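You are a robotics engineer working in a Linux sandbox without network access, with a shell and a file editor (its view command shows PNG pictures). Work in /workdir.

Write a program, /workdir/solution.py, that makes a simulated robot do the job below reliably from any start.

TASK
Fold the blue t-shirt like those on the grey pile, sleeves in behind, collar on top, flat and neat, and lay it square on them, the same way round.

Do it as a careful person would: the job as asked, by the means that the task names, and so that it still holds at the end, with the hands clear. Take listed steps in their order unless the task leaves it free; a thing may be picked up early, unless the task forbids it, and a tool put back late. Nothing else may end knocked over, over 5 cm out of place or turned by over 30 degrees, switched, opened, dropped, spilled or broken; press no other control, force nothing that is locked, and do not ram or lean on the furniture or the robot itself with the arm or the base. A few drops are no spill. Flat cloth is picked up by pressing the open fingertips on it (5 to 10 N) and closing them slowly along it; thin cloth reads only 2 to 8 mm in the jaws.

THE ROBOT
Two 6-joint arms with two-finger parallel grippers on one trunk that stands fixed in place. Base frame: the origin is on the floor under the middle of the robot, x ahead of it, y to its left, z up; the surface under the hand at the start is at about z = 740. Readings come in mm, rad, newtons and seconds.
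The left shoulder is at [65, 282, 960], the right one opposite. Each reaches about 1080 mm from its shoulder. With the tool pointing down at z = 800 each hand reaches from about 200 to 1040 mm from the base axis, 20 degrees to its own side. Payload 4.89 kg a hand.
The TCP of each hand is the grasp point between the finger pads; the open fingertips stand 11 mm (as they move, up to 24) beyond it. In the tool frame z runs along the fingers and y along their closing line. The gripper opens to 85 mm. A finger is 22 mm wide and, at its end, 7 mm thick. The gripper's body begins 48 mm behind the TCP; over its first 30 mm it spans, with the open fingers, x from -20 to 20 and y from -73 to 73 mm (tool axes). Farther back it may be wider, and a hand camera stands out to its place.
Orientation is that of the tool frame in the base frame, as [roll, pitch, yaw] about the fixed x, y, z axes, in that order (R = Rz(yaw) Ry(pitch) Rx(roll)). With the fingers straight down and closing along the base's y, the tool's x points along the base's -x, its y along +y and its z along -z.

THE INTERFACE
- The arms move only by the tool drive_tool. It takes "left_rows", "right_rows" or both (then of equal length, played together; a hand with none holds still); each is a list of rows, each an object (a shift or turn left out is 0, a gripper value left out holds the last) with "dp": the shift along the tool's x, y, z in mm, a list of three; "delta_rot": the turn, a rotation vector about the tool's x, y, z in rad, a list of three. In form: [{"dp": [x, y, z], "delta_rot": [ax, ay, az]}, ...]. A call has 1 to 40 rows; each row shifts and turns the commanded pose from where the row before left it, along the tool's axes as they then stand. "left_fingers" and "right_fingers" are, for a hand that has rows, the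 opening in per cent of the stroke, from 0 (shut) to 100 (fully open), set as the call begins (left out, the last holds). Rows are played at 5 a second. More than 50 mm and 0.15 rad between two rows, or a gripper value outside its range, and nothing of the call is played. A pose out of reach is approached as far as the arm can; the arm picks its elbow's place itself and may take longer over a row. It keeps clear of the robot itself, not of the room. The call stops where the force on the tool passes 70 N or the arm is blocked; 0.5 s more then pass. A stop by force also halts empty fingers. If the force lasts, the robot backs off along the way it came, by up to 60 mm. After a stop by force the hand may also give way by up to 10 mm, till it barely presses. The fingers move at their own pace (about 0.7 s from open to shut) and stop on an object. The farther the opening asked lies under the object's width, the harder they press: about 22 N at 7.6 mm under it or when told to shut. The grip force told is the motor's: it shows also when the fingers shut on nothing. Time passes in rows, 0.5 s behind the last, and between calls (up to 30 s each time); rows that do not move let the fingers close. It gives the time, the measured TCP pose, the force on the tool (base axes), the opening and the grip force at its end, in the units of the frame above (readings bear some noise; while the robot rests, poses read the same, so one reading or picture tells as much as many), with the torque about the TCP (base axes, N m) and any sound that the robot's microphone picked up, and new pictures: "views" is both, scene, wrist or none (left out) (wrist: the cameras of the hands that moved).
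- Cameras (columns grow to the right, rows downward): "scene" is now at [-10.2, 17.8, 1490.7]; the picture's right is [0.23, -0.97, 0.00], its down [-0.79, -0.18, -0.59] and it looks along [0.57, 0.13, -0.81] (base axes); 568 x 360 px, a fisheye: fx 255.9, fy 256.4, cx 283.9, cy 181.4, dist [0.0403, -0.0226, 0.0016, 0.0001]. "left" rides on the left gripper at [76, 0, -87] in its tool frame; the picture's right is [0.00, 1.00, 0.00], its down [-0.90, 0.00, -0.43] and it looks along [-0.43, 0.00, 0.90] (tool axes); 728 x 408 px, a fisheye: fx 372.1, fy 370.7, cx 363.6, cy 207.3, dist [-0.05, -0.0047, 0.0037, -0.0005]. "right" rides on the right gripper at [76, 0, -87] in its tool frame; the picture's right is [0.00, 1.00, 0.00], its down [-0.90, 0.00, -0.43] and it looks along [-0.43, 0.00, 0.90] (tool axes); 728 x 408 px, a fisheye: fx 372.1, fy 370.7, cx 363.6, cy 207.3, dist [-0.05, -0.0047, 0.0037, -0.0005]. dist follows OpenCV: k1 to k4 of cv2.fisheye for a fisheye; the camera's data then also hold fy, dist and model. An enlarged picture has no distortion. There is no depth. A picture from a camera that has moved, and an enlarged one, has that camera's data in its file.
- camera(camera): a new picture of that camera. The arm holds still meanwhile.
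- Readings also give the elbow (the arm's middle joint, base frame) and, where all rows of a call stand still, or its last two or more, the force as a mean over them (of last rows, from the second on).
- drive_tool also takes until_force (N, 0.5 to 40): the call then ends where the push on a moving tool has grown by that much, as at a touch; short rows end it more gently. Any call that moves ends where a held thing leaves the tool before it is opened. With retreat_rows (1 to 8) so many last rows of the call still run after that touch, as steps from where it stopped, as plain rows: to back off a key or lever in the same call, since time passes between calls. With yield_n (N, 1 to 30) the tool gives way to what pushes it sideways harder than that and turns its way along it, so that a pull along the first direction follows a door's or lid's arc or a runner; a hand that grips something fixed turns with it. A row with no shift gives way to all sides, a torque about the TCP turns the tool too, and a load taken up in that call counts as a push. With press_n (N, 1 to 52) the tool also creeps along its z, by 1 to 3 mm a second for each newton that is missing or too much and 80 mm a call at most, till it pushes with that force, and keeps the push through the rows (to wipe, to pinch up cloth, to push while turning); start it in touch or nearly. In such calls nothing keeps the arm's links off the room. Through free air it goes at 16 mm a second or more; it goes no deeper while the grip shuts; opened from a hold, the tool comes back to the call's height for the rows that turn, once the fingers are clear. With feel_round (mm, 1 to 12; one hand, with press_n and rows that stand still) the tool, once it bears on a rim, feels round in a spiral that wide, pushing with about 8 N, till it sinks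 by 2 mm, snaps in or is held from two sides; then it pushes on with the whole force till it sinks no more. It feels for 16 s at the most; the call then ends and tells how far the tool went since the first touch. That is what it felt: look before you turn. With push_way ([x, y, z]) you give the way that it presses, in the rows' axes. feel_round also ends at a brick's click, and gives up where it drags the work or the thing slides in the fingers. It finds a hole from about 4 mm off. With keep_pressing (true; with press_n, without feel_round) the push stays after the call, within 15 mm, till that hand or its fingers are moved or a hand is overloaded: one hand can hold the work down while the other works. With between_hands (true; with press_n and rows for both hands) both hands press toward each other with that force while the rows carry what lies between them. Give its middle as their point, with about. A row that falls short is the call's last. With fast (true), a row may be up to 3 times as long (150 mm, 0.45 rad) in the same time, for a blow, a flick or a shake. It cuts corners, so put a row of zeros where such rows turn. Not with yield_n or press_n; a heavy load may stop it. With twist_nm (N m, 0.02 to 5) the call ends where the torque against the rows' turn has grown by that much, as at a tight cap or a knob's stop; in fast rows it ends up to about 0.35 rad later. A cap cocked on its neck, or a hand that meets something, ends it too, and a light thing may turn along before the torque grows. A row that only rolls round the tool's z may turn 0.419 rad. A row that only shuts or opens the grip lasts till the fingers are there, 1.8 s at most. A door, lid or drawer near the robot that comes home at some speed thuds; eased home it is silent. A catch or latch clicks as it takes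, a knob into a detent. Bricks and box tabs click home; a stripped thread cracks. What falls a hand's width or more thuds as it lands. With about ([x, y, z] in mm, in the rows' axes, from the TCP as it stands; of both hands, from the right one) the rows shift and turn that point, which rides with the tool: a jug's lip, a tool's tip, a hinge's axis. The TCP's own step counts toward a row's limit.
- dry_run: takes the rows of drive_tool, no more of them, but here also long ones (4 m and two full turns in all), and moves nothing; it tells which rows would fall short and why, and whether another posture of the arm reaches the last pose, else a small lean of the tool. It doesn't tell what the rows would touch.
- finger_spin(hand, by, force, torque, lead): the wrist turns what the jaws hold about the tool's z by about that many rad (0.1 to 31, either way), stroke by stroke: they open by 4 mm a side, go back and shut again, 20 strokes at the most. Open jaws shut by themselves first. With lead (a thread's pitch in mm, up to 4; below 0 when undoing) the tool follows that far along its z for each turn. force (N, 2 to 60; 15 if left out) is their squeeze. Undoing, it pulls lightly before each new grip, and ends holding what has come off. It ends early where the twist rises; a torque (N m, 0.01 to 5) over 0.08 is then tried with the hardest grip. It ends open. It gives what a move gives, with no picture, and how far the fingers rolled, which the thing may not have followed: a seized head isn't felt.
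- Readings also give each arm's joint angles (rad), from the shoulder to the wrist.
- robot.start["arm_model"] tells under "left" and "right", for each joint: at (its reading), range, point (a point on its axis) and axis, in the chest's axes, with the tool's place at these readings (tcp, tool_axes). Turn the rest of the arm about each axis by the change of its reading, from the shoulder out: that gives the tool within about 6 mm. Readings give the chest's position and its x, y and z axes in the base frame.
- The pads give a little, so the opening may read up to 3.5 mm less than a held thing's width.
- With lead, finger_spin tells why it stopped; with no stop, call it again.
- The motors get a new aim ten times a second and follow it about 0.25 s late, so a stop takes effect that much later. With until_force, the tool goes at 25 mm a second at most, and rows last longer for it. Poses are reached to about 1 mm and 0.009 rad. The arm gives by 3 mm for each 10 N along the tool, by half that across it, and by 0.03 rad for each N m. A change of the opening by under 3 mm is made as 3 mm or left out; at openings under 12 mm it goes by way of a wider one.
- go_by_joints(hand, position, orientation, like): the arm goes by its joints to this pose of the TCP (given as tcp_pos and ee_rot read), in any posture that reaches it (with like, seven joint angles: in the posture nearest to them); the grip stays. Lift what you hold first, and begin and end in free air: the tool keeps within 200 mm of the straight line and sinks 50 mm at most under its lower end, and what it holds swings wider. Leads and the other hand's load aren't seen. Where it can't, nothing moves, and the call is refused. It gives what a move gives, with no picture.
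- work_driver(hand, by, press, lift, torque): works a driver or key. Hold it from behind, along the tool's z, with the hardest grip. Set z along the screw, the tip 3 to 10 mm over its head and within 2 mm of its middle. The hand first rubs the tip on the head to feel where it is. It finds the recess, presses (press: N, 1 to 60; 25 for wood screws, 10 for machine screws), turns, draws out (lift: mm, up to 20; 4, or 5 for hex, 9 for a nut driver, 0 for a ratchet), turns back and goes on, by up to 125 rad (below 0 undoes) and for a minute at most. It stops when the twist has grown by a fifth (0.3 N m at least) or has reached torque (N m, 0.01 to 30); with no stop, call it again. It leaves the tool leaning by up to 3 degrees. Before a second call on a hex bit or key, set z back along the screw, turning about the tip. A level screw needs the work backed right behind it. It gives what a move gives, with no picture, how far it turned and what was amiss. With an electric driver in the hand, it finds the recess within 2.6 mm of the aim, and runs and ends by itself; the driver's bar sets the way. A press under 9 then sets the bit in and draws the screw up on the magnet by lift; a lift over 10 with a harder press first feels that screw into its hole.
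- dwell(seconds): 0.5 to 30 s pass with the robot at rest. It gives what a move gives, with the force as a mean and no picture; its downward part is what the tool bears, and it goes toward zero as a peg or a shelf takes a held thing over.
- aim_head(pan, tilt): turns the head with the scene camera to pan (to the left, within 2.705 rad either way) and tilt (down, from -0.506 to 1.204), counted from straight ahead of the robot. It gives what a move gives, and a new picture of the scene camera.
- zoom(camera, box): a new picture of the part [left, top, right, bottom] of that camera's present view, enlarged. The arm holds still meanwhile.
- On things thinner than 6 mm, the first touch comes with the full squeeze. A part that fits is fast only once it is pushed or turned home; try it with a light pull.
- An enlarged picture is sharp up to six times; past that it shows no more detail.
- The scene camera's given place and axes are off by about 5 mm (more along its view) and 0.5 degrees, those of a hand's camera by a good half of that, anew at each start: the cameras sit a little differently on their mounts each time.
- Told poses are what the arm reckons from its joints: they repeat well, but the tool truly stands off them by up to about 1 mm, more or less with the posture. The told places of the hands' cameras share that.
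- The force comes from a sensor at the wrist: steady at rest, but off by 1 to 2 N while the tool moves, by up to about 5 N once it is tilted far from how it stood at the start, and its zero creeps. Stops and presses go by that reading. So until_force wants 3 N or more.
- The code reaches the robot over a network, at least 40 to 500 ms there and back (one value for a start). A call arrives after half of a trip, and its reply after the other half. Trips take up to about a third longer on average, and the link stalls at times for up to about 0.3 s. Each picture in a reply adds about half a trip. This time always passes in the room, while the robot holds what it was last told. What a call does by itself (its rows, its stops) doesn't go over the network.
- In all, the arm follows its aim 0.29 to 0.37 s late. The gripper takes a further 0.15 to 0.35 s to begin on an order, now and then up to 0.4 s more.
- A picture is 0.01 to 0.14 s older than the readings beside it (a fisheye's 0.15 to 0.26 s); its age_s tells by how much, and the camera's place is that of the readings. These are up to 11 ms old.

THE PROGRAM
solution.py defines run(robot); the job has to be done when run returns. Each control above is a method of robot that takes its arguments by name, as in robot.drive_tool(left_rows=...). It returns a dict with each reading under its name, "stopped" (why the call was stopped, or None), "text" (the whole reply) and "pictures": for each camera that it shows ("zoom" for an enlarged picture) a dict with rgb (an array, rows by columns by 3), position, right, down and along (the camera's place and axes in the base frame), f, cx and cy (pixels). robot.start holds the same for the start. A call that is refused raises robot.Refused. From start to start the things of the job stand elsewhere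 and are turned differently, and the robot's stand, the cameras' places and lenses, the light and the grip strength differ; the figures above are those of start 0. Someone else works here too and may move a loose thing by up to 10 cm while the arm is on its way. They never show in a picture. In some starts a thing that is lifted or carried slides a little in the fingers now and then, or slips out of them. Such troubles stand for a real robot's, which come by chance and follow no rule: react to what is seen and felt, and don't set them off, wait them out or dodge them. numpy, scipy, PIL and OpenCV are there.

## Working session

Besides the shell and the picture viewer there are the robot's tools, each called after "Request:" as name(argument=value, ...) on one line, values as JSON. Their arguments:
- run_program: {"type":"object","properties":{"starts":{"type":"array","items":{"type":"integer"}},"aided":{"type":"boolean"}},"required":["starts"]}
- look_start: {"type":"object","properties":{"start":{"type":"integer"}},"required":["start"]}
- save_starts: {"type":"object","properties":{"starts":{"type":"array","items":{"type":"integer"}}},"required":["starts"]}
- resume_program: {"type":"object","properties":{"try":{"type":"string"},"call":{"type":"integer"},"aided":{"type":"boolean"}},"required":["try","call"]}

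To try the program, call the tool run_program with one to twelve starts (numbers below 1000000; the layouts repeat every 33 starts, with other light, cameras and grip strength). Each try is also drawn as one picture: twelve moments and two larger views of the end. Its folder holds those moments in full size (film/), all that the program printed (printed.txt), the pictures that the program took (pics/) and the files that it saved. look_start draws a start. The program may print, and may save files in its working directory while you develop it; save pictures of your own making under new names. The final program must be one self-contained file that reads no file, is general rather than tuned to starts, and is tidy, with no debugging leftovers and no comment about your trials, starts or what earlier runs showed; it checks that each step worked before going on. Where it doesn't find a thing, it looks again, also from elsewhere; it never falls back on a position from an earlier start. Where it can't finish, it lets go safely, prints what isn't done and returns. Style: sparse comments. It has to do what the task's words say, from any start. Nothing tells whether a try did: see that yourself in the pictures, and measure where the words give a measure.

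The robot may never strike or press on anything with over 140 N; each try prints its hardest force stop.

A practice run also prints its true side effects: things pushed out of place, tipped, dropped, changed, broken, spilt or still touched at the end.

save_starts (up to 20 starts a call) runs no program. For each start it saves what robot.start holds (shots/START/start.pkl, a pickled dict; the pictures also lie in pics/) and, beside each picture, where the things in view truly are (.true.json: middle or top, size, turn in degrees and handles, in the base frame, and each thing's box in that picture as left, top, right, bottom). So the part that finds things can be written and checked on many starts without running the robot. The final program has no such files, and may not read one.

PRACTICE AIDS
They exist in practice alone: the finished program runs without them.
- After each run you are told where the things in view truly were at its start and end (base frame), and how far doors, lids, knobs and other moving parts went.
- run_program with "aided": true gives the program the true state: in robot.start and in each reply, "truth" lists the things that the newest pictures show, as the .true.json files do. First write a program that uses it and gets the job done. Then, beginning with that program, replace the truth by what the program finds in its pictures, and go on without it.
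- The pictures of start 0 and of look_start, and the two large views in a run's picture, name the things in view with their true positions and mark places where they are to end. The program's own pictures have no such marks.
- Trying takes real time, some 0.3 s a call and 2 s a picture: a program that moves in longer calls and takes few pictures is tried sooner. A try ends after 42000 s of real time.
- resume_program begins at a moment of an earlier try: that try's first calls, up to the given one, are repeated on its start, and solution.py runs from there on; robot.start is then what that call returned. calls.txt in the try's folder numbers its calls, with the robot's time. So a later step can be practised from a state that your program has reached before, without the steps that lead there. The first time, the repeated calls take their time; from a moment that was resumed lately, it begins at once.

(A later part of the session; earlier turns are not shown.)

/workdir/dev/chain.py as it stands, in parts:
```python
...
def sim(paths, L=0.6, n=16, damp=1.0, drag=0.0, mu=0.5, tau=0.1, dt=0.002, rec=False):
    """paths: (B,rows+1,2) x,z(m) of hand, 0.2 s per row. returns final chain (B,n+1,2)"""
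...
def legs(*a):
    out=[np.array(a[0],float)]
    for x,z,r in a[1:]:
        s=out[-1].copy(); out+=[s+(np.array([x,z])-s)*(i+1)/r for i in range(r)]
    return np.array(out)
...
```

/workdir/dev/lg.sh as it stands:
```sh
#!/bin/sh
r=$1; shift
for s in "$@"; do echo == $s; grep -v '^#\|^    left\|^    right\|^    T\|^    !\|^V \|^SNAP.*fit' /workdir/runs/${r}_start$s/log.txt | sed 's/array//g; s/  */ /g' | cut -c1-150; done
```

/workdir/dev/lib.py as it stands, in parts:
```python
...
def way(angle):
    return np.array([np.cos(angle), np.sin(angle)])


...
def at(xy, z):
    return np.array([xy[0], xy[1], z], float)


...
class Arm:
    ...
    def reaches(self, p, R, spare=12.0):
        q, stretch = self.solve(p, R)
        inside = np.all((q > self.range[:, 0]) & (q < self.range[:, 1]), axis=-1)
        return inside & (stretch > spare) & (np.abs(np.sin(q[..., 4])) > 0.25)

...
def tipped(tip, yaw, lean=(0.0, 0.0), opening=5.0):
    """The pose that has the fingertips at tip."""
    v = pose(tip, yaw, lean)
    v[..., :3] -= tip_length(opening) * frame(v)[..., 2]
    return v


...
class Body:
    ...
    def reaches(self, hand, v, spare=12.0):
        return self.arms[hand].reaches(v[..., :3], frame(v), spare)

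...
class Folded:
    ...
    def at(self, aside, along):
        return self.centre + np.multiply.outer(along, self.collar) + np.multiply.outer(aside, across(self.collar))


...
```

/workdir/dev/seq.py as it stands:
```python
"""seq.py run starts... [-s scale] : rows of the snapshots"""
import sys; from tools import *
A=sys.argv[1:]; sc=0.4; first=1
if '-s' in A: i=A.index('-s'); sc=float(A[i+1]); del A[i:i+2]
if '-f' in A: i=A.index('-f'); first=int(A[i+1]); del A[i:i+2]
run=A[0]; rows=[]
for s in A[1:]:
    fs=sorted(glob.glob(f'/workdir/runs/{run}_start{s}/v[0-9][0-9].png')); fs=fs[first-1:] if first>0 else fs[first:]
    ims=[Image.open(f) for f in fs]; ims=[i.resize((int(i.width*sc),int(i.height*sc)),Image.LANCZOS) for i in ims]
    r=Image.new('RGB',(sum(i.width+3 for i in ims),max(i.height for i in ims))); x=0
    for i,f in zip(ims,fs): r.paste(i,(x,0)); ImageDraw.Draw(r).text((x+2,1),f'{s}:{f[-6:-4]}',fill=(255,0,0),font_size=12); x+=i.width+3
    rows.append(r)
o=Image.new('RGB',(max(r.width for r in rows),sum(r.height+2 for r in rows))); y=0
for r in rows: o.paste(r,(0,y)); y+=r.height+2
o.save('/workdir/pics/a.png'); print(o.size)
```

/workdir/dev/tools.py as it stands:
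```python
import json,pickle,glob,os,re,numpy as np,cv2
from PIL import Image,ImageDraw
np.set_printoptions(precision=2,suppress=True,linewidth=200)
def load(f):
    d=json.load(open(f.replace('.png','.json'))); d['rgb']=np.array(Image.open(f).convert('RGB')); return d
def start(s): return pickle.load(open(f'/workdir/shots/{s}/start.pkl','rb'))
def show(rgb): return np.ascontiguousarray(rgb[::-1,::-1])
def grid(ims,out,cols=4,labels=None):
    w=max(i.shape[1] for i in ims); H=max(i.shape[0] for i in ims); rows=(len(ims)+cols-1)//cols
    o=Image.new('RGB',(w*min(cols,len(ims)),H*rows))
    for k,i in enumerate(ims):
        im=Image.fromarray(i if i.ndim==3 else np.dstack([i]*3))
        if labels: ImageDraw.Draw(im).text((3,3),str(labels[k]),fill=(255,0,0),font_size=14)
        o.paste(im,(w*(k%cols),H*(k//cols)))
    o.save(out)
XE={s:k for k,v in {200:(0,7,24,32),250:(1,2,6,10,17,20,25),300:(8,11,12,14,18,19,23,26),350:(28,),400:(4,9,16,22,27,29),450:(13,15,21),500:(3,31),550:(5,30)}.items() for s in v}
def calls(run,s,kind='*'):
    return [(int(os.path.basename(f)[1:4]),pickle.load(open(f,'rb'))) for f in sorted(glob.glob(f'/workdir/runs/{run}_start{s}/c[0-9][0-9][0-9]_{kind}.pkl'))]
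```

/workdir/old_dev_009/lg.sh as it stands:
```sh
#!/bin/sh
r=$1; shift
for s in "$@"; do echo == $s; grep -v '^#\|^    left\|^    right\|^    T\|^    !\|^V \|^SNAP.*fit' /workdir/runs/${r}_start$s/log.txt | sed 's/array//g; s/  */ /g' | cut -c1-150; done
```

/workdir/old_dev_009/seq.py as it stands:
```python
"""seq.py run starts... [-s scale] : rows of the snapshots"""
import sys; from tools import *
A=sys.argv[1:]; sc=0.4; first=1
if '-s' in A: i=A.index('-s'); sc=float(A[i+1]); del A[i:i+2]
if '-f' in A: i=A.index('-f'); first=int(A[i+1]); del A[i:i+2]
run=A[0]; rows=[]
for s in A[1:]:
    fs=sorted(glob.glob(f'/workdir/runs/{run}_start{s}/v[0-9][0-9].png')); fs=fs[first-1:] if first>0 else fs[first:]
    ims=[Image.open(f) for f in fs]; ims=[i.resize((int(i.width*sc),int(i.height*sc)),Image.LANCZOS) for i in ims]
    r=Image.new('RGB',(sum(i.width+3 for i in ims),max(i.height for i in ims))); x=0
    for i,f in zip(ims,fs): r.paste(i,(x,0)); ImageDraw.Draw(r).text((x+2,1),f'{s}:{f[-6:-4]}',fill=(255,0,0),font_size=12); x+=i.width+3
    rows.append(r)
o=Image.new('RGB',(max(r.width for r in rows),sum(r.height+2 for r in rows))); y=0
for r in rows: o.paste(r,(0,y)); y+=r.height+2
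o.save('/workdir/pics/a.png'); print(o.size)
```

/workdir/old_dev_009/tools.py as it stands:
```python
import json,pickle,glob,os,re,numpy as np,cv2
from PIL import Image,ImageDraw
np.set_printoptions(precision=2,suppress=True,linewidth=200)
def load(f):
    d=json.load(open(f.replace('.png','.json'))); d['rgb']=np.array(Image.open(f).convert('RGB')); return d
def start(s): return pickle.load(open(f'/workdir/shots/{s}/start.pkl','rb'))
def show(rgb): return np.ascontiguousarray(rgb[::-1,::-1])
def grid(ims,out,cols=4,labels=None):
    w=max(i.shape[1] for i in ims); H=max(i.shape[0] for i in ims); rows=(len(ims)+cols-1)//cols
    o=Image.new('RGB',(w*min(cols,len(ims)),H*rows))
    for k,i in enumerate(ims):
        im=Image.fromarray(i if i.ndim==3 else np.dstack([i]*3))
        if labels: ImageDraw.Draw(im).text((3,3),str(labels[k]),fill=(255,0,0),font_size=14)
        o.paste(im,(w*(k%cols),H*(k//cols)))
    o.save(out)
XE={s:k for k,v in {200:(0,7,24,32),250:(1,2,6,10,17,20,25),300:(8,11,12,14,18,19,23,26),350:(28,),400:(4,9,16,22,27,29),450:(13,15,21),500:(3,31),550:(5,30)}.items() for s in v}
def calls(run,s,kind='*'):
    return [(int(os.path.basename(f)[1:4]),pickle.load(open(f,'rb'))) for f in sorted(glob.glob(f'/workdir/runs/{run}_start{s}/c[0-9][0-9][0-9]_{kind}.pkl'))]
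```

```bash
cd /workdir/dev; rm -f ../pics/a.png; python seq.py 010 0 2 4 9 12 14 16 -s 0.36; sh lg.sh 010 0 2 4 9 12 14 16 | grep -v "reg \|tip \|widths\|SNAP" | cut -c1-110 | awk '{printf "%s ;", $0} /^==/{print ""}' | sed 's/==/\n==/g' | cut -c1-1500
```

```text
(1292, 872)

== 0 ;
TOPVIEW pile ; merit 0.2 area 52 ; merit 0.22 area 82 ; lay 1 -16 [776. 362.81] [ 776. -407.19] back 526 lean 0.0 0.0 0.0 0.0 0.0 0.0 0.0 0.0 ; lay 1 -16 [776. 362.81] [ 776. -407.19] back 526 lean 0.0 0.0 0.0 0.0 0.0 0.0 0.0 0.0 ; span 715 ; lay 1 -16 [776. 335.29] [ 776. -379.67] back 526 lean 0.0 0.0 0.0 0.0 0.0 0.0 ; merit 0.57 area 202 ; seam 2.16 ; side -1 flip False top left going -1.0 [[77.0, 185.0], [668.0, 212.0]] ; lay -1.0 15 [387.68 371.78] [ 325.32 -216.16] back 475 lean 0.8 0.4 1.0 0.4 0.0 0.0 0.0 0.0 ; lay -1.0 15 [387.68 371.78] [ 325.32 -216.16] back 475 lean 0.8 0.5 1.0 0.4 0.0 0.0 0.0 0.0 ; span 512 ; lay -1.0 -13 [370. 293.46] [ 343. -217.84] back 505 lean 1.1 0.7 0.0 0.0 0.0 0.0 ; merit 0.45 area 239 ; seam 2.47 ; side -1 flip False top left going -1.0 [[67.0, 150.0], [668.0, 212.0]] ; lay -1.0 -11 [405. 378.2] [ 343. -222.57] back 470 lean 1.0 0.4 1.2 0.3 0.0 0.0 0.0 0.0 ; lay -1.0 -11 [405. 378.2] [ 343. -222.57] back 470 lean 1.0 0.4 1.2 0.3 0.0 0.0 0.0 0.0 ; span 580 ; lay -1.0 -15 [390. 366.12] [ 328. -210.49] back 470 lean 0.9 0.3 0.0 0.0 0.0 0.0 ; merit 0.4 area 261 ; seam 2.07 ; side 1 flip False top left going 1.0 [[76.0, 185.0], [668.0, 212.0]] ; lay 1.0 18 [778.18 351.28] [ 698.82 -235.66] back 488 lean 0.0 0.0 0.0 0.0 0.0 0.0 0.0 0.0 ; lay 1.0 18 [778.18 351.28] [ 698.82 -235.66] back 488 lean 0.0 0.0 0.0 0.0 0.0 0.0 0.0 0.0 ; span 617 ; lay 1.0 23 [780.37 373.33] [ 696.63 -237.71] back 488 lean 0.0 0.0 0.0 0.0 0.0 0.0 ; merit 0.43 area 292 ;
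== 2 ;
TOPVIEW pile ; merit 0.18 area 55 ; merit 0.23 area 99 ; merit 0.3 area 115 ; lay 1 24 [848.09 505.48] [ 801.91 -263.14] back 560 lean 0.0 0.0 0.0 0.0 0.0 0.0 0.0 0.0 ; lay 1 24 [848.09 505.48] [ 801.91 -263.14] back 560 lean 0.0 0.0 0.0 0.0 0.0 0.0 0.0 0.0 ; span 674 ; lay 1 2 [825. 488.35] [ 825. -186.01] back 560 lean 0.0 0.0 0.0 0.0 0.0 0.0 ; merit 0.4 area 171 ; seam 0.29 ; lay 1 -12 [844. 471.17] [ 844. -128.83] back 594 lean 0.0 0.0 0.0 0.0 0.0 0.0 0.2 0.0 ; lay 1 -12 [844. 471.17] [ 844. -128.83] back 594 lean 0.0 0.0 0.0 0.0 0.0 0.0 0.2 0.0 ; span 557 ; lay 1 -16 [844. 459.58] [844. -97.24] back 594 lean 0.0 0.0 0.0 0.0 0.2 0.0 ; merit 0.4 area 300 ; seam 0.26 ; side 1 flip True top left going -1.0 [[75.0, 185.0], [668.0, 212.0]] ; lay -1.0 33 [417.76 496.46] [355.24 -94.12] back 505 lean 0.7 0.7 0.9 0.6 0.0 0.0 0.0 0.0 ; lay -1.0 33 [417.76 496.46] [355.24 -94.12] back 505 lean 0.7 0.7 0.9 0.6 0.0 0.0 0.0 0.0 ; span 589 ; lay -1.0 20 [417.61 493.88] [355.39 -91.54] back 505 lean 0.8 0.6 0.0 0.0 0.0 0.0 ; merit 0.6 area 284 ; seam 2.15 ; side 1 flip False top left going 1.0 [[75.0, 185.0], [668.0, 212.0]] ; lay 1.0 83 [847.61 457.35] [ 803.39 -135.01] back 576 lean 0.0 0.0 0.0 0.0 0.0 0.0 0.0 0.0 ; lay 1.0 83 [847.61 457.35] [ 803.39 -135.01] back 576 lean 0.0 0.0 0.0 0.0 0.0 0.0 0.0 0.0 ; span 634 ; lay 1.0 192 [774.98 506.96] [ 726.02 -124.62] back 500 lean 0.0 0.0 0.0 0.0 0.0 0.0 ; merit 0.63 area 313 ; seam 2.22 ; side -1 flip False top left going -1.0 [[54.0, 14
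== 4 ;
TOPVIEW pile ; merit 0.21 area 61 ; merit 0.2 area 102 ; merit 0.14 area 112 ; lay 1 -1 [917. 464.95] [ 917. -305.05] back 560 lean 0.0 0.0 0.0 0.0 0.0 0.0 0.0 0.0 ; lay 1 -1 [917. 464.95] [ 917. -305.05] back 560 lean 0.0 0.0 0.0 0.0 0.0 0.0 0.0 0.0 ; span 692 ; lay 1 -6 [932. 446.01] [ 932. -246.11] back 560 lean 0.0 0.0 0.0 0.0 0.0 0.0 ; merit 0.54 area 208 ; seam 0.27 ; side 1 flip True top right going 1.0 [[75.0, 185.0], [668.0, 212.0]] ; lay 1.0 -2 [924. 476.33] [ 897. -116.44] back 625 lean 0.0 0.0 0.0 0.0 0.0 0.0 0.0 0.0 ; lay 1.0 -2 [924. 476.33] [ 897. -116.44] back 625 lean 0.0 0.0 0.0 0.0 0.0 0.0 0.0 0.0 ; span 574 ; lay 1.0 -7 [924. 466.87] [ 897. -106.97] back 625 lean 0.0 0.0 0.0 0.0 0.0 0.0 ; merit 0.45 area 269 ; seam 2.07 ; side 1 flip False top right going -1.0 [[77.0, 185.0], [668.0, 212.0]] ; lay -1.0 6 [477.74 475.73] [ 469.26 -115.84] back 535 lean 1.0 1.2 1.0 1.1 0.0 0.0 0.0 0.0 ; lay -1.0 6 [477.74 475.73] [ 469.26 -115.84] back 535 lean 1.0 1.2 1.0 1.1 0.0 0.0 0.0 0.0 ; span 564 ; lay -1.0 -1 [476.91 461.93] [ 470.09 -102.03] back 535 lean 1.0 1.2 0.0 0.0 0.0 0.0 ; merit 0.64 area 315 ; seam 1.95 ; side -1 flip False top right going 1.0 [[71.0, 185.0], [668.0, 212.0]] ; side -1 flip False top right going 1.0 [[57.0, 150.0], [668.0, 212.0]] ; side -1 flip False top right going 1.0 [[97.0, 230.0], [668.0, 212.0]] ; side 1 flip False top right going -1.0 [[55.0, 150.0], [668.0, 212.0]] ; lay -1.0 7 [463.43 467.61] [ 488.57 -147.71] back 530 lean 0.8 1.1
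== 9 ;
TOPVIEW pile ; merit 0.23 area 57 ; merit 0.15 area 109 ; lay 1 70 [989.09 443.45] [ 896.91 -321.02] back 560 lean 0.0 0.0 0.0 0.0 0.0 0.0 0.1 0.0 ; lay 1 70 [989.09 443.45] [ 896.91 -321.02] back 560 lean 0.0 0.0 0.0 0.0 0.0 0.0 0.1 0.0 ; span 713 ; lay 1 26 [985.68 425.17] [ 900.32 -282.74] back 560 lean 0.0 0.0 0.0 0.0 0.1 0.0 ; merit 0.16 area 135 ; lay 1 -1 [954. 401.22] [ 954. -198.78] back 690 lean 0.0 0.0 0.0 0.0 0.0 0.0 0.0 0.1 ; lay 1 -1 [954. 401.22] [ 954. -198.78] back 690 lean 0.0 0.0 0.0 0.0 0.0 0.0 0.0 0.1 ; span 531 ; lay 1 -5 [939. 386.75] [ 939. -144.32] back 689 lean 0.0 0.0 0.0 0.0 0.0 0.1 ; merit 0.44 area 273 ; seam 0.27 ; side 1 flip True top left going -1.0 [[76.0, 185.0], [668.0, 212.0]] ; lay -1.0 158 [515.72 445.73] [ 453.28 -143.29] back 535 lean 1.1 1.0 1.2 0.9 0.0 0.0 0.0 0.0 ; lay -1.0 158 [515.72 445.73] [ 453.28 -143.29] back 535 lean 1.1 1.0 1.2 0.9 0.0 0.0 0.0 0.0 ; span 575 ; lay -1.0 114 [515.2 437.09] [ 453.8 -134.66] back 535 lean 1.1 1.0 0.0 0.0 0.0 0.0 ; merit 0.54 area 282 ; seam 1.97 ; side 1 flip False top left going 1.0 [[76.0, 185.0], [668.0, 212.0]] ; lay 1.0 190 [910.78 467.66] [ 902.22 -125.23] back 625 lean 0.0 0.0 0.0 0.0 0.0 0.0 0.1 0.0 ; lay 1.0 190 [910.78 467.66] [ 902.22 -125.23] back 625 lean 0.0 0.0 0.0 0.0 0.0 0.0 0.1 0.0 ; span 619 ; lay 1.0 274 [867.89 222.83] [1005.11 -380.4 ] back 445 lean 0.0 0.7 0.0 0.2 0.0 0.2 ; merit 0.38 area 268 ; seam 2.14 ; side -1 flip False top left going -1.0 [[74.0, 185.0], [668.0, 21
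== 12 ;
TOPVIEW pile ; merit 0.21 area 57 ; merit 0.2 area 94 ; lay 1 -2 [840. 428.31] [ 840. -341.69] back 560 lean 0.0 0.0 0.0 0.0 0.0 0.0 0.0 0.0 ; lay 1 -2 [840. 428.31] [ 840. -341.69] back 560 lean 0.0 0.0 0.0 0.0 0.0 0.0 0.0 0.0 ; span 751 ; lay 1 -4 [855. 418.88] [ 855. -332.25] back 560 lean 0.0 0.0 0.0 0.0 0.0 0.0 ; merit 0.28 area 216 ; lay 1 -16 [908. 383.31] [ 908. -216.69] back 658 lean 0.0 0.0 0.0 0.0 0.0 0.0 0.1 0.0 ; lay 1 -16 [908. 383.31] [ 908. -216.69] back 658 lean 0.0 0.0 0.0 0.0 0.0 0.0 0.1 0.0 ; span 559 ; lay 1 -16 [908. 332.8] [ 908. -226.17] back 658 lean 0.0 0.0 0.0 0.0 0.1 0.0 ; merit 0.6 area 331 ; seam 2.03 ; side -1 flip False top left going -1.0 [[81.0, 185.0], [668.0, 212.0]] ; lay -1.0 1 [395. 406.6] [ 368. -179.97] back 595 lean 0.9 0.9 0.9 0.8 0.0 0.0 0.0 0.0 ; lay -1.0 1 [395. 406.6] [ 368. -179.97] back 595 lean 0.9 0.9 0.9 0.8 0.0 0.0 0.0 0.0 ;AGAIN stopped in row 5 (right hand): the held thing left the tool; the commanded pose is now the measured one ; merit 0.28 area 127 ; lay 1 -5 [810. 418.31] [ 810. -351.69] back 560 lean 0.0 0.0 0.0 0.0 0.0 0.0 0.0 0.0 ; lay 1 -5 [810. 418.31] [ 810. -351.69] back 560 lean 0.0 0.0 0.0 0.0 0.0 0.0 0.0 0.0 ; span 669 ; lay 1 -9 [840. 397.81] [ 840. -271.18] back 560 lean 0.0 0.0 0.0 0.0 0.0 0.0 ; merit 0.65 area 241 ; seam 1.96 ; side 1 flip False top right going -1.0 [[62.0, 143.0], [668.0, 143.0]] ; lay -1.0 -2 [407. 458.41] [ 407. -151.79] back 583 lean 0.9 0.9 0.0 0.0 0.0 0.0 ; lay -1.0 -3 [407. 456.77
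== 14 ;
TOPVIEW pile ; merit 0.21 area 54 ; merit 0.23 area 116 ; lay 1 -11 [824. 511.82] [ 824. -258.18] back 560 lean 0.0 0.0 0.0 0.0 0.0 0.0 0.0 0.0 ; lay 1 -11 [824. 511.82] [ 824. -258.18] back 560 lean 0.0 0.0 0.0 0.0 0.0 0.0 0.0 0.0 ; span 730 ; lay 1 -12 [824. 501.74] [ 824. -228.1] back 560 lean 0.0 0.0 0.0 0.0 0.0 0.0 ; merit 0.44 area 159 ; lay 1 -16 [880. 446.82] [ 880. -153.18] back 630 lean 0.0 0.0 0.0 0.0 0.0 0.0 0.0 0.0 ; lay 1 -16 [880. 446.82] [ 880. -153.18] back 630 lean 0.0 0.0 0.0 0.0 0.0 0.0 0.0 0.0 ; span 734 ; lay 1 -16 [880. 513.65] [ 880. -220.01] back 630 lean 0.0 0.0 0.0 0.0 0.0 0.0 ;AGAIN the shirt slipped from the fingers ; merit 0.16 area 95 ; merit 0.25 area 91 ; lay 1 -11 [824. 511.82] [ 824. -258.18] back 560 lean 0.0 0.0 0.0 0.0 0.0 0.0 0.0 0.0 ; lay 1 -11 [824. 511.82] [ 824. -258.18] back 560 lean 0.0 0.0 0.0 0.0 0.0 0.0 0.0 0.0 ; span 716 ; lay 1 -12 [824. 504.87] [ 824. -211.23] back 560 lean 0.0 0.0 0.0 0.0 0.0 0.0 ; merit 0.62 area 220 ; seam 0.35 ; side 1 flip True top right going 1.0 [[80.0, 185.0], [668.0, 212.0]] ; lay 1.0 -16 [816. 520.86] [789. -67.22] back 552 lean 0.0 0.0 0.0 0.0 0.0 0.0 0.0 0.0 ; lay 1.0 -16 [816. 520.86] [789. -67.22] back 552 lean 0.0 0.0 0.0 0.0 0.0 0.0 0.0 0.0 ; span 549 ; lay 1.0 -16 [816. 501.14] [789. -47.5] back 552 lean 0.0 0.0 0.0 0.0 0.0 0.0 ; merit 0.36 area 282 ; lay 1 -16 [880. 436.82] [ 880. -163.18] back 630 lean 0.0 0.0 0.0 0.0 0.0 0.0 0.0 0.0 ; lay 1 -16 [880. 436.82] [ 880. -163.18] back 630 lean 0
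== 16 ;
TOPVIEW pile ; merit 0.22 area 56 ; merit 0.19 area 104 ; merit 0.23 area 102 ; merit 0.13 area 112 ; merit 0.18 area 97 ; lay 1 -1 [890. 433.05] [ 890. -336.95] back 560 lean 0.0 0.0 0.0 0.0 0.0 0.0 0.0 0.0 ; lay 1 -1 [890. 433.05] [ 890. -336.95] back 560 lean 0.0 0.0 0.0 0.0 0.0 0.0 0.0 0.0 ; span 654 ; lay 1 -1 [890. 375.] [ 890. -278.9] back 560 lean 0.0 0.0 0.0 0.0 0.0 0.0 ; merit 0.29 area 209 ; lay 1 -11 [946. 398.05] [ 946. -201.95] back 690 lean 0.0 0.0 0.0 0.0 0.0 0.0 0.0 0.0 ; lay 1 -11 [946. 398.05] [ 946. -201.95] back 690 lean 0.0 0.0 0.0 0.0 0.0 0.0 0.0 0.0 ; span 643 ; lay 1 -7 [961. 409.58] [ 961. -233.47] back 690 lean 0.0 0.0 0.0 0.0 0.0 0.1 ; merit 0.31 area 206 ; lay 1 14 [901. 438.05] [ 901. -161.95] back 651 lean 0.0 0.0 0.0 0.0 0.0 0.0 0.3 0.0 ;AGAIN the shirt slipped from the fingers ; merit 0.34 area 207 ; lay 1 14 [901. 438.05] [ 901. -161.95] back 651 lean 0.0 0.0 0.0 0.0 0.0 0.0 0.3 0.0 ;AGAIN the shirt slipped from the fingers ;END Hopeless('the shirt could not be spread flat') ;
```

View /workdir/pics/a.png

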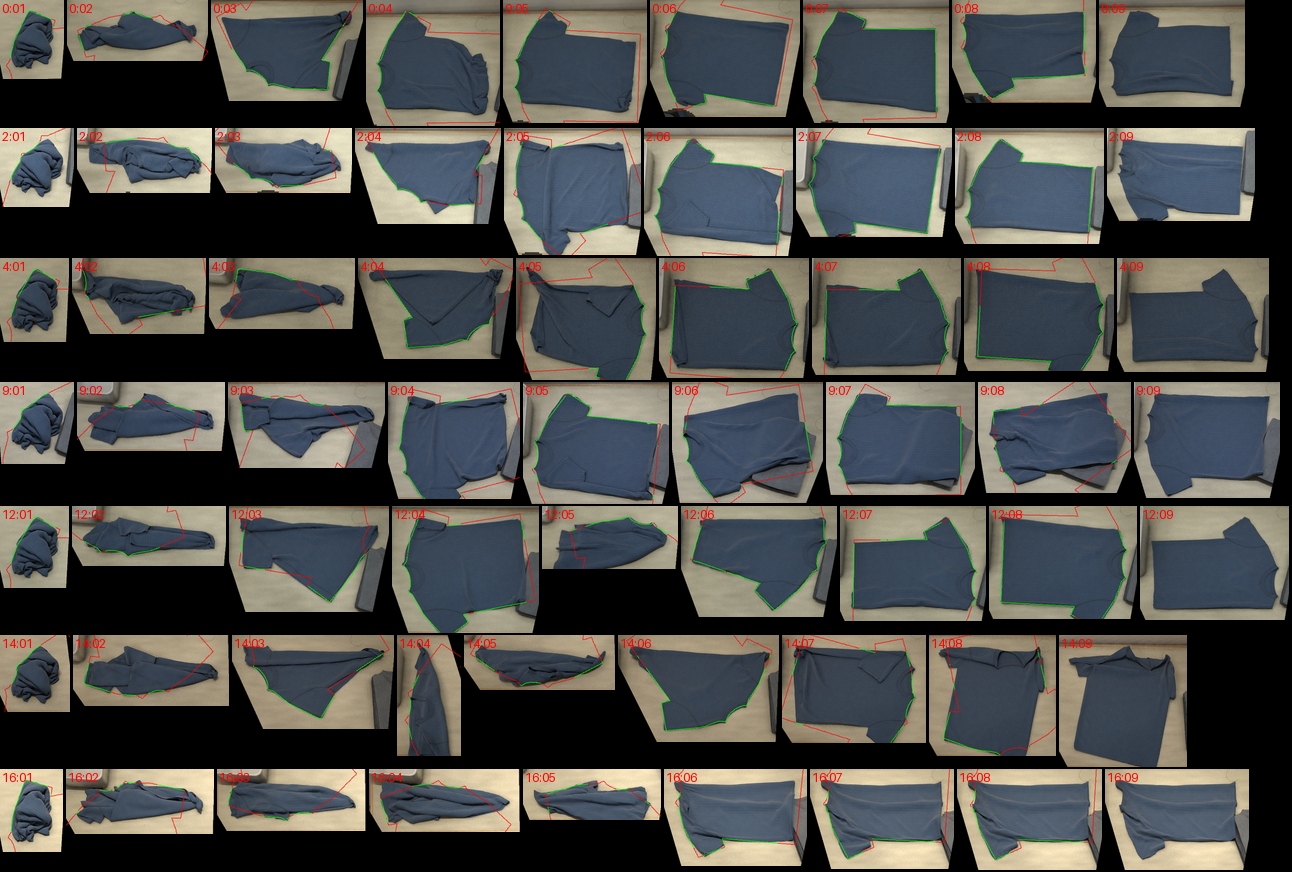

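```bash
cd /workdir/dev; cat fake.py why.py refake.py; tail -32 ../runs/010_start16/log.txt | cut -c1-200
```

```text
"""Kinematic stand-in with drawn pictures: catches coding errors and unreachable plans. usage: fake.py starts..."""
import sys,copy,os,io,contextlib,traceback,time; sys.path.insert(0,'/workdir'); sys.path.insert(0,'/workdir/dev')
os.makedirs('/tmp/fake',exist_ok=True); os.chdir('/tmp/fake'); open('log.txt','w')
import solution as S
from solution import way,across,unit,heading,spun,at,HANDS,OUTLINE
from tools import *
from scipy.spatial.transform import Rotation as Ro
TC={1:-450,31:-300,5:-100,24:100,25:150,30:150,2:50,3:100}
PILES={5:(862,-547,-91),31:(750,-650,-80)}
def clip(poly,n,c):
    out=[]
    for a,b in zip(poly,np.roll(poly,-1,0)):
        da,db=a@n-c,b@n-c
        if da<=0: out.append(a)
        if da*db<0: out.append(a+(b-a)*da/(da-db))
    return np.array(out)
FOLD=clip(clip(clip(OUTLINE,np.array([0,1.]),143),np.array([0,-1.]),143),np.array([1.,0]),360)
class Fake:
    class Refused(Exception): pass
    def __init__(s,n):
        s.n=n; s.start=start(n); th=json.load(open(f'/workdir/shots/{n}/pics/000_scene.true.json'))['things']
        for f in glob.glob(f'/workdir/shots/{n}/pics/*.true.json'): th+=json.load(open(f))['things']
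        p=[t for t in th if 'folded' in t['name'] and t['centre'][2]>760]; s.pile=(*p[0]['centre'][:2],p[0]['yaw']) if p else PILES[n]
        t=th[0]; c=np.array(t['centre'][:2]); s.poly=np.array([t['own_corners'][0][:2],c+[-60,-20],c+[-60,-110],c+[90,-100],c+[140,20],c+[30,120],c+[-60,110]]); s.z=742
        s.st=copy.copy(s.start); s.arms={h:S.Arm(h,s.start) for h in HANDS}; s.st['text']=''; s.pan=s.start['head pan, tilt'][0]; s.stage='heap'; s.grip={}; s.front=False
        s.xe=XE[n]; s.tc=TC.get(n,0); s.path=''; s.top=0; s.truth(); s.start['truth']=s.st['truth']; s.bad=0; s.notes=[]
    def truth(s): s.st['truth']=[dict(name='blue',own_corners=[[0,0,0],[1,0,0]],neck=[0,1 if s.front else -1,0],lies_open=0,top_z=0)]
    def draw(s,pos,right,down,along,f,w,h):
        pic=dict(position=np.array(pos,float),right=right,down=down,along=along,f=f,cx=w/2,cy=h/2,rgb=np.zeros((h,w,3),np.uint8)); im=pic['rgb']; im[:]=(150,147,138)
        def fill(poly,z,col):
            P=np.c_[poly,np.full(len(poly),z)]-pos; P=clip(P,-along,-30)
            if len(P)>2: cv2.fillPoly(im,[np.round(16*np.c_[w/2+f*(P@right)/(P@along),h/2+f*(P@down)/(P@along)]).astype(np.int32)],col,cv2.LINE_AA,4)
        box=lambda a,b,c,d: np.array([[a,c],[b,c],[b,d],[a,d]],float)
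        fill(box(s.xe-12,s.xe+700,s.tc-800,s.tc+800),740,(190,150,105)); fill(box(s.xe+14,s.xe+680,s.tc-780,s.tc+780),740,(200,195,165))
        fill(box(s.xe+265,s.xe+605,s.tc+503,s.tc+775),810,(200,198,190))
        for z in (745,755,765,775): fill(spun(FOLD-[174,0],np.radians(s.pile[2]-90))+s.pile[:2],z,(100,102,104))
        fill(s.poly,s.z,(65,88,115)); return pic
    def scene(s,aim=None,f=150.,w=568,h=360):
        pos=np.array([-10,18,1490.]); a=at(way(s.pan)*np.cos(.87),-np.sin(.87)) if aim is None else aim; r=unit(np.cross(a,[0,0,1.])); return s.draw(pos,r,np.cross(a,r),a,f,w,h)
    def reply(s,pics):
        s.truth(); return dict(s.st,pictures=pics)
    def tip(s,h): return (np.array(s.st[h+'_tcp_pos'])+24*Ro.from_euler('xyz',s.st[h+'_ee_rot']).as_matrix()[:,2])[:2]
    def put(s,m,w,body=None):
        (m0,m1),(w0,w1)=np.array(m,float),np.array(w)
        for k in ((1,-1) if body is not None else (s.k,)):
            a=heading(w1-w0)-heading((m1-m0)*[1,k]); T=lambda p,k=k,a=a:spun((np.asarray(p,float)-(m0+m1)/2)*[1,k],a)+(w0+w1)/2
            if body is None or (T(s.shape.mean(0))-w0)@across(w1-w0)*((body-w0)@across(w1-w0))>0: break
        s.T=T; s.I=lambda p:spun(np.asarray(p,float)-(w0+w1)/2,-a)*[1,k]+(m0+m1)/2; s.k=k; s.front=k>0; s.poly=s.T(s.shape)
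    def cut(s,shape,m,keep):
        n=across(unit(m[1]-m[0])); n=-n*np.sign((keep-m[0])@n); return clip(shape,n,n@m[0]+3)
    def release(s):
        T={h:s.tip(h) for h in s.grip}; hs=list(T); W=[T[h] for h in hs]
        if len(T)==2 and s.stage in('packet','strip') and s.top>1130:
            s.poly=spun(FOLD-[350,0],np.radians(s.pile[2]-90))+np.mean(W,0); s.z=791; s.stage='placed'
        elif len(T)==1:
            if s.stage!='heap': s.notes.append('relined')
            a=W[0]; d=unit(s.high-a); s.poly=np.array([a-15*d,a+300*d+80*across(d),a+690*d+50*across(d),a+680*d-70*across(d),a+350*d-90*across(d)]); s.stage='line'
        elif s.stage=='line':
            m=np.array([[690,-245.],[159,370.]])[::1 if s.n%2 else -1]*[1,1 if s.n%4<2 else -1]; s.shape=s.cut(OUTLINE,m,np.zeros(2)); s.put(m,W,s.high); s.stage='flat'
        else:
            m=np.array([s.I(s.grip[h]) for h in hs])
            if s.top>1200: s.shape=s.cut(OUTLINE,m,np.array([345.,0])); s.put(m,W,s.high); s.stage='flat'
            else:
                s.shape=s.cut(s.shape,m,np.array([100.,0])); s.put(m,W); s.stage='packet' if abs(m[0,0]-m[1,0])<100 else 'strip'; s.z=752 if s.stage=='packet' else 745
        s.path+=s.stage[0]; s.grip={}; s.top=0
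    def drive_tool(s,**kw):
        s.st=copy.copy(s.st); s.st['stopped']=None
        assert not (kw.get('fast') and 'press_n' in kw)
        if any(kw.get(h+'_fingers',0)>6 for h in s.grip): s.release()
        n=len(kw.get('left_rows') or kw.get('right_rows')); assert n<=40
        for i in range(n):
            B={}
            for h in HANDS:
                p=np.array(s.st[h+'_tcp_pos']); R=Ro.from_euler('xyz',s.st[h+'_ee_rot']).as_matrix()
                if kw.get(h+'_rows'):
                    r=kw[h+'_rows'][i]; k=3 if kw.get('fast') else 1
                    assert np.linalg.norm(r['dp'])<=50*k and np.linalg.norm(r['delta_rot'])<=.15*k,r
                    p=p+R@r['dp']; R=R@Ro.from_rotvec(r['delta_rot']).as_matrix()
                    if not s.arms[h].reaches(p,R,-3): s.notes.append(f'{s.stage}: unreachable {h} {p.round()} {s.arms[h].solve(p,R)[0].round(2)} {s.arms[h].solve(p,R)[1]:.0f}')
                    s.st[h+'_tcp_pos']=p.round(1).tolist(); s.st[h+'_ee_rot']=Ro.from_matrix(R).as_euler('xyz').tolist()
                    if h in s.grip and p[2]>s.top-5: s.high=s.tip(h); s.top=max(s.top,p[2])
                B[h]=s.arms[h].balls(p,R)
                if (B[h][0][:,0]+B[h][1]).max()>s.xe+695: s.notes.append(f'{s.stage}: WALL {h}')
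            (a,ra),(b,rb)=B.values(); g=(np.linalg.norm(a[:,None]-b[None],axis=2)-ra[:,None]-rb).min()
            if g<0: s.notes.append(f'{s.stage}: ARMS {g:.0f}')
            if 'until_force' in kw and np.linalg.norm(s.tip('left')-s.tip('right'))>(765 if s.stage=='line' else 590): s.st['stopped']='force'; break
        for h in HANDS:
            if h+'_fingers' in kw and kw.get(h+'_rows'):
                s.st[h+'_gripper_width']=max(4,kw[h+'_fingers']*.85)
                if kw[h+'_fingers']==0 and h not in s.grip: s.grip[h]=s.tip(h)
        for h in HANDS: s.st[h+'_force']=[0,0,7. if 'press_n' in kw else 0]
        s.st['clock']=round(s.st['clock']+.9+.2*n,1); pics={}
        if kw.get('views') in('scene','both'): pics['scene']=s.scene()
        if kw.get('views') in('wrist','both'):
            for h in HANDS:
                R=Ro.from_euler('xyz',s.st[h+'_ee_rot']).as_matrix(); pics[h]=s.draw(np.array(s.st[h+'_tcp_pos'])+R@[76,0,-87],R@[0,1,0],R@unit([-.9,0,-.43]),R@unit([-.43,0,.9]),330.,728,408)
        return s.reply(pics)
    def aim_head(s,pan,tilt): s.pan=pan; return s.reply({'scene':s.scene()})
    def camera(s,camera): return s.reply({'scene':s.scene()})
    def zoom(s,camera,box):
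        p=s.scene(); ray=lambda u,v: unit(p['along']+p['right']*(u-284)/150+p['down']*(v-180)/150); C=[ray(box[i],box[j]) for i in(0,2) for j in(1,3)]; a=unit(sum(C))
        return s.reply({'zoom':s.scene(a,284/np.tan(max(np.arccos(c@a) for c in C)),568,568)})
if __name__=='__main__':
    V0=dict(getattr(S,'V',{}))
    for n in sys.argv[1:] or range(33):
        if V0: S.V.update(V0)
        F=Fake(int(n)); S.Job.shows_front=lambda self,p:F.front; o=io.StringIO(); t=time.time()
        if hasattr(S,'log'): S.log('START',n)
        try:
            with contextlib.redirect_stdout(o): S.run(F)
        except Exception: print(traceback.format_exc()[-200:])
        print(n,F.xe,F.path,o.getvalue().strip()[:150],'clock',F.st['clock'],f'cpu {time.time()-t:.0f}',len(F.notes),F.notes[:1] or '')
import sys; A=sys.argv[1:]; sys.argv=['x']; sys.path.insert(0,'/workdir/dev')
from fake import *
import collections
C=collections.Counter(); of=S.Hands.fits; oa=S.Hands.apart; osn=S.snap
def fits(self,hand,v,spare=12.):
    r=of(self,hand,v,spare)
    if not r:
        c,rad=self.body.balls(hand,v); q,st=self.body.arms[hand].solve(v[:3],S.frame(v)); rg=self.body.arms[hand].range
        why='stretch' if st<=spare else f'joint{np.flatnonzero((q<=rg[:,0])|(q>=rg[:,1]))}' if not self.body.reaches(hand,v,spare) else 'wall' if not self.room.off_walls(c,rad,18.) else 'table' if (c[:,2]-rad).min()<742 else 'things'
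        C[(hand,why,int(v[0]//100*100),int(v[1]//100*100),int(v[2]//100*100))]+=1
    return r
def apart(self,p,by=12.):
    r=oa(self,p,by)
    if not r: C[('gap',*[int(x//100*100) for v in p.values() for x in v[:3]])]+=1
    return r
S.Hands.fits=fits; S.Hands.apart=apart
def snap(job,name,*a):
    if name=='look' and F.path.count('l')<2: C.clear()
    osn(job,name,*a)
S.snap=snap
V0=dict(S.V)
for n in A:
    C.clear(); F=Fake(int(n)); S.V.update(V0); S.V['spread']=min(S.V['spread'],6); S.Job.shows_front=lambda self,p:F.front
    try: S.run(F)
    except Exception as e: print(repr(e))
    print('==',n,F.path,*[f'{v}{k}' for k,v in C.most_common(7)])
"""Replays the saved pictures of a resumed try to see why planning fails."""
import sys,collections; run,s=sys.argv[1].split(':'); sys.path.insert(0,'/workdir'); from tools import *
os.makedirs('/tmp/fake',exist_ok=True); os.chdir('/tmp/fake'); import solution as S
C=dict(calls(run,s)); st=dict(start(int(s)%33))
class R:
    Refused=Exception; n=0; start=st
    def __getattr__(s,name):
        def f(**kw):
            R.n+=1; c=C[R.n]; return dict(c['state'],pictures=c['pictures'],truth=c['truth'])
        return f
st.update({k:v for k,v in C[1]['state'].items() if 'tcp' in k or 'ee_rot' in k})
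ol,of,og=S.Hands.legs,S.Hands.free,S.Hands.grips; K=collections.Counter()
def legs(self,yaws,*ways):
    r=ol(self,yaws,*ways)
    if r is None:
        k=next(k for k in range(len(ways)) if ol(self,yaws,*ways[:k+1]) is None); K[f'leg{k}']+=1
    return r
def free(self,legs,start=None):
    r=of(self,legs,start)
    if not r:
        paths=self.body.paths(legs,start)
        for i,each in enumerate(zip(*paths.values())):
            p=dict(zip(paths,each)); bad=[h+(' reach' if not self.body.reaches(h,v,2.) else ' room') for h,v in p.items() if not self.fits(h,v,2.)]+['gap']*(not self.apart(p,5.))
            if bad: K[f'free {len(legs)} row{i} {bad} {[v.round(1).tolist() for v in p.values()]}']+=1; break
    return r
S.Hands.legs,S.Hands.free=legs,free
try: S.run(R())
except KeyError: print('planned')
for k,v in K.most_common(6): print(v,k)
    right [684.0, -227.8, 973.5] F [0.2, -0.6, -0.1] w 41.9 g 0.1
    T [[683, -235, 770], [876, -249, 742], [728, 285, 741], [572, 302, 741]] neck [933, 390, 750] open 0.59 top 783.0
   tip [10.63  1.44]
   tip [-1.64 14.07]
#69 drive_tool {'left_rows': 4, 'right_rows': 4, 'fast': True} real 17/2109 clock 155.4
    left [581.8, 276.1, 769.7] F [0.5, -0.3, -0.9] w 41.9 g 0.0
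    right [680.1, -211.1, 810.7] F [1.0, -1.0, 0.0] w 41.9 g 0.1
    T [[683, -235, 770], [876, -249, 742], [728, 285, 741], [572, 302, 741]] neck [933, 390, 750] open 0.59 top 783.0
#70 drive_tool {'left_rows': 3, 'right_rows': 3, 'press_n': 7.0} real 18/2127 clock 156.8
    left [581.8, 276.2, 764.3] F [0.1, 0.5, 4.3] w 41.9 g 0.1
    right [681.7, -212.3, 800.4] F [0.4, 0.4, 0.1] w 41.9 g 0.1
    T [[683, -235, 770], [876, -249, 742], [728, 285, 741], [572, 302, 741]] neck [933, 390, 750] open 0.59 top 783.0
#71 drive_tool {'left_rows': 3, 'right_rows': 3, 'press_n': 7.0} real 19/2145 clock 158.2
    left [581.9, 276.2, 764.1] F [-0.9, 0.7, 7.3] w 42.5 g 0.6
    right [681.8, -211.8, 795.0] F [-0.2, 1.3, 4.9] w 41.9 g 1.0
    T [[683, -233, 767], [876, -249, 742], [728, 285, 741], [572, 302, 741]] neck [933, 390, 750] open 0.59 top 784.0
#72 drive_tool {'left_rows': 4, 'right_rows': 4, 'press_n': 7.0, 'left_fingers': 5, 'right_fingers': 5} real 25/2171 clock 159.9
    left [582.0, 275.8, 766.3] F [0.8, -0.7, 9.2] w 4.0 g 18.6
    right [681.2, -212.8, 789.6] F [0.8, -0.2, 0.0] w 4.3 g 0.0
    T [[681, -233, 765], [876, -249, 742], [728, 285, 742], [569, 287, 741]] neck [930, 392, 749] open 0.59 top 783.0
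#73 drive_tool {'left_rows': 1, 'right_rows': 1, 'press_n': 7.0, 'left_fingers': 0, 'right_fingers': 0} real 24/2195 clock 161.5
    left [582.1, 276.0, 766.2] F [1.0, -2.0, 12.1] w 4.0 g 19.1
    right [681.1, -212.9, 786.7] F [0.8, -0.6, -0.3] w 0.0 g 19.6
    T [[681, -233, 765], [876, -249, 742], [728, 285, 742], [569, 287, 741]] neck [931, 392, 749] open 0.59 top 783.0
AGAIN the shirt slipped from the fingers
#74 drive_tool {'left_rows': 9, 'right_rows': 9, 'views': 'scene', 'right_fingers': 70.59, 'left_fingers': 70.59, 'fast': True} real 25/2220 clock 164.1
    left [422.1, 379.7, 1265.4] F [1.5, 0.3, -1.4] w 60.1 g 0.0
    right [382.7, -330.4, 1270.5] F [1.1, -1.1, -0.2] w 59.5 g 0.1
    T [[682, -237, 765], [876, -249, 742], [728, 285, 742], [572, 302, 741]] neck [931, 392, 749] open 0.6 top 780.0
#75 zoom {'camera': 'scene', 'box': [189, 117, 367, 209]} real 1/2221 clock None
SNAP 9 look error [0. 0.]
END Hopeless('the shirt could not be spread flat')
```

```bash
cd /workdir/dev; cat chain.py; cat > e7.py <<'E'
from tools import *; from lib import *
class R: pass
r=R(); r.start=start(6); b=Body(r); A=b.arms['left']
for z in (1125,795):
  for bear in (-0.6,-0.85):
    out=[]
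    for roll in (0,.25,.5,.72):
        row=[]
        for pitch in (0,.4,.8,1.2):
            best=0
            for yaw,sg in ((-np.pi/2,1),(np.pi/2,-1)):
              for D in range(700,1120,5):
                v=tipped(at(A.base[:2]+D*way(bear),z),yaw-roll*pitch/2,np.array([pitch,-roll]))
                if b.reaches('left',v): best=max(best,D)
            row.append(best)
        out.append(row)
    print(z,bear,out)
E
python e7.py
```

```text
import numpy as np, cv2
def sim(paths, L=0.6, n=16, damp=1.0, drag=0.0, mu=0.5, tau=0.1, dt=0.002, rec=False):
    """paths: (B,rows+1,2) x,z(m) of hand, 0.2 s per row. returns final chain (B,n+1,2)"""
    B=len(paths); l=L/n; T=(paths.shape[1]-1)*0.2+0.8
    p=np.repeat(paths[:,:1],n+1,1).copy(); p[:,:,1]-=np.arange(n+1)*l; v=np.zeros_like(p); h=paths[:,0].copy(); h2=h.copy(); frames=[]
    for k in range(int(T/dt)):
        t=min(k*dt/0.2,paths.shape[1]-1-1e-6); i=int(t); c=paths[:,i]*(1-(t-i))+paths[:,i+1]*(t-i)
        h2+=(c-h2)*dt/tau*2; h+=(h2-h)*dt/tau*2
        v[...,1]-=9.81*dt; v*=1-damp*dt
        if drag:
            tg=np.gradient(p,axis=1); nr=np.stack([-tg[...,1],tg[...,0]],-1); nr/=np.linalg.norm(nr,axis=-1,keepdims=True)+1e-9
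            vn=(v*nr).sum(-1,keepdims=True); v-=drag*np.abs(vn)*vn*nr*dt
        q=p+v*dt; q[:,0]=h; pen=np.zeros((B,n+1))
        for it in range(6):
            for o in (0,1):
                a=np.arange(o,n,2); d=q[:,a+1]-q[:,a]; m=np.linalg.norm(d,axis=-1,keepdims=True); e=d*(1-l/m)
                w=np.where(a==0,0,0.5)[None,:,None]; q[:,a]+=e*w; q[:,a+1]-=e*(1-w)
            dd=np.maximum(-q[...,1],0); q[...,1]+=dd; pen+=dd
        s=q[...,0]-p[...,0]; q[...,0]-=np.sign(s)*np.minimum(np.abs(s),mu*pen); q[:,0]=h
        v=(q-p)/dt; p=q
        if rec and k%50==0: frames.append(p.copy())
    return (p,np.array(frames)) if rec else p
def legs(*a):
    out=[np.array(a[0],float)]
    for x,z,r in a[1:]:
        s=out[-1].copy(); out+=[s+(np.array([x,z])-s)*(i+1)/r for i in range(r)]
    return np.array(out)
if __name__=='__main__':
    from tools import grid
    cases=[legs((0,.64),(.55,.45,4),(.3,.12,3),(0,.02,4),(0,.02,2)),
           legs((0,.64),(.4,.55,3),(.4,.25,2),(.2,.05,2),(0,.02,3),(0,.02,3)),
           legs((0,.64),(.3,.64,2),(.4,.35,2),(.25,.1,2),(0,.02,4),(0,.02,3)),
           legs((.2,.64),(0,.64,2),(.42,.6,3),(.3,.2,3),(0,.02,4),(0,.02,1)),]
    ims=[]
    for drag in (0,2):
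        p,fr=sim(np.array(cases),rec=True,drag=drag,damp=0.5)
        for b in range(len(cases)):
            im=np.full((330,480,3),255,np.uint8)
            for k,f in enumerate(fr):
                cv2.polylines(im,[np.int32(np.c_[(f[b,:,0]+.2)*400,310-f[b,:,1]*400])],False,(k*7,0,255-k*7),1)
            ims.append(im); print(drag,b,p[b,-1],p[b,:,0].max())
    grid(ims,'/workdir/pics/a.png',4)
1125 -0.6 [[790, 900, 990, 1030], [835, 940, 1020, 1060], [880, 980, 1050, 1080], [920, 1010, 1070, 1085]]
1125 -0.85 [[790, 880, 955, 990], [850, 935, 1000, 1025], [910, 985, 1040, 1055], [960, 1025, 1065, 1070]]
795 -0.6 [[905, 990, 1040, 1035], [945, 1020, 1065, 1055], [975, 1045, 1080, 1065], [995, 1060, 1085, 1065]]
795 -0.85 [[905, 970, 1010, 995], [955, 1015, 1045, 1025], [1000, 1050, 1070, 1045], [1025, 1070, 1085, 1045]]
```

```bash
cd /workdir/dev; cat > e8.py <<'E'
from chain import *; import itertools; from tools import grid
L=.35; res=[]; cases=[]; P=[]
for C in (.10,.16):
  for a,n1,h1,(x2,h2,n2) in itertools.product((.15,.22,.3,.4),(2,3),(.37,.34,.31),[(0,.30,1),(0,.27,1),(0,.24,1),(0,.2,2),(-.04,.24,1),(-.04,.2,2),(-.04,.15,2),(0,.14,2),(0,.26,2)]):
    if a/n1>.149: continue
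    rest=10-n1-n2
    cases.append(legs((-a,.38),(0,h1,n1),(x2,h2,n2),(C-L+.04,.05,4),(C-L+.005,.012,rest-4))); P.append((C,a,n1,h1,x2,h2,n2))
cases=np.array(cases); E=[]
for drag,tau,damp in ((0,.1,.5),(2,.1,.5),(1,.2,1),(4,.15,1)):
    p=sim(cases,L=L,n=12,drag=drag,tau=tau,damp=damp,mu=.5); E.append(np.array([q[0] for q in P])-p[:,-1,0])
E=np.array(E).T*1000
for C in (.10,.16):
    k=[i for i in np.argsort(np.abs(E).max(1)+20*np.array([q[1]/q[2] for q in P])) if P[i][0]==C][:12]
    for i in k: print(P[i],E[i].round())
E
time python e8.py
```

```text
(0.1, 0.15, 3, 0.37, -0.04, 0.24, 1) [ 55.  66. 113. 113.]
(0.1, 0.15, 3, 0.37, 0, 0.27, 1) [ 55. 113. 113. 113.]
(0.1, 0.15, 3, 0.37, -0.04, 0.2, 2) [ 55. 113. 113. 113.]
(0.1, 0.15, 3, 0.37, 0, 0.26, 2) [ 55. 113. 113. 113.]
(0.1, 0.15, 3, 0.37, 0, 0.24, 1) [ 55. 113. 113. 109.]
(0.1, 0.15, 3, 0.37, 0, 0.3, 1) [ 55. 113. 113. 113.]
(0.1, 0.22, 3, 0.37, 0, 0.26, 2) [ 55.  55. 113. 113.]
(0.1, 0.22, 3, 0.37, 0, 0.3, 1) [ 55.  55. 113. 113.]
(0.1, 0.3, 3, 0.37, 0, 0.26, 2) [ -4.  55.  55. 113.]
(0.1, 0.3, 3, 0.37, 0, 0.3, 1) [ 17.  55. 113. 113.]
(0.1, 0.4, 3, 0.37, 0, 0.26, 2) [ -4.  55.  55. 113.]
(0.1, 0.4, 3, 0.37, 0, 0.3, 1) [ 44.  55.  55. 117.]
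(0.16, 0.15, 3, 0.37, 0, 0.26, 2) [ 92. 113. 138. 149.]
(0.16, 0.15, 3, 0.37, 0, 0.3, 1) [102. 140. 147. 157.]
(0.16, 0.4, 3, 0.37, 0, 0.26, 2) [ 55. 124.  97. 163.]
(0.16, 0.22, 3, 0.37, 0, 0.26, 2) [ 82. 107. 113. 167.]
(0.16, 0.15, 3, 0.37, 0, 0.24, 1) [113. 124. 171. 169.]
(0.16, 0.15, 3, 0.37, -0.04, 0.2, 2) [106. 133. 152. 171.]
(0.16, 0.15, 3, 0.37, 0, 0.2, 2) [113. 128. 148. 171.]
(0.16, 0.15, 3, 0.37, -0.04, 0.15, 2) [110. 132. 157. 171.]
(0.16, 0.15, 3, 0.37, -0.04, 0.24, 1) [113. 129. 166. 171.]
(0.16, 0.15, 3, 0.37, 0, 0.14, 2) [113. 171. 171. 171.]
(0.16, 0.22, 3, 0.37, -0.04, 0.2, 2) [ 83. 132. 150. 171.]
(0.16, 0.22, 3, 0.37, -0.04, 0.15, 2) [113. 133. 171. 171.]
real	0m12.503s
user	0m11.600s
sys	0m0.043s
```

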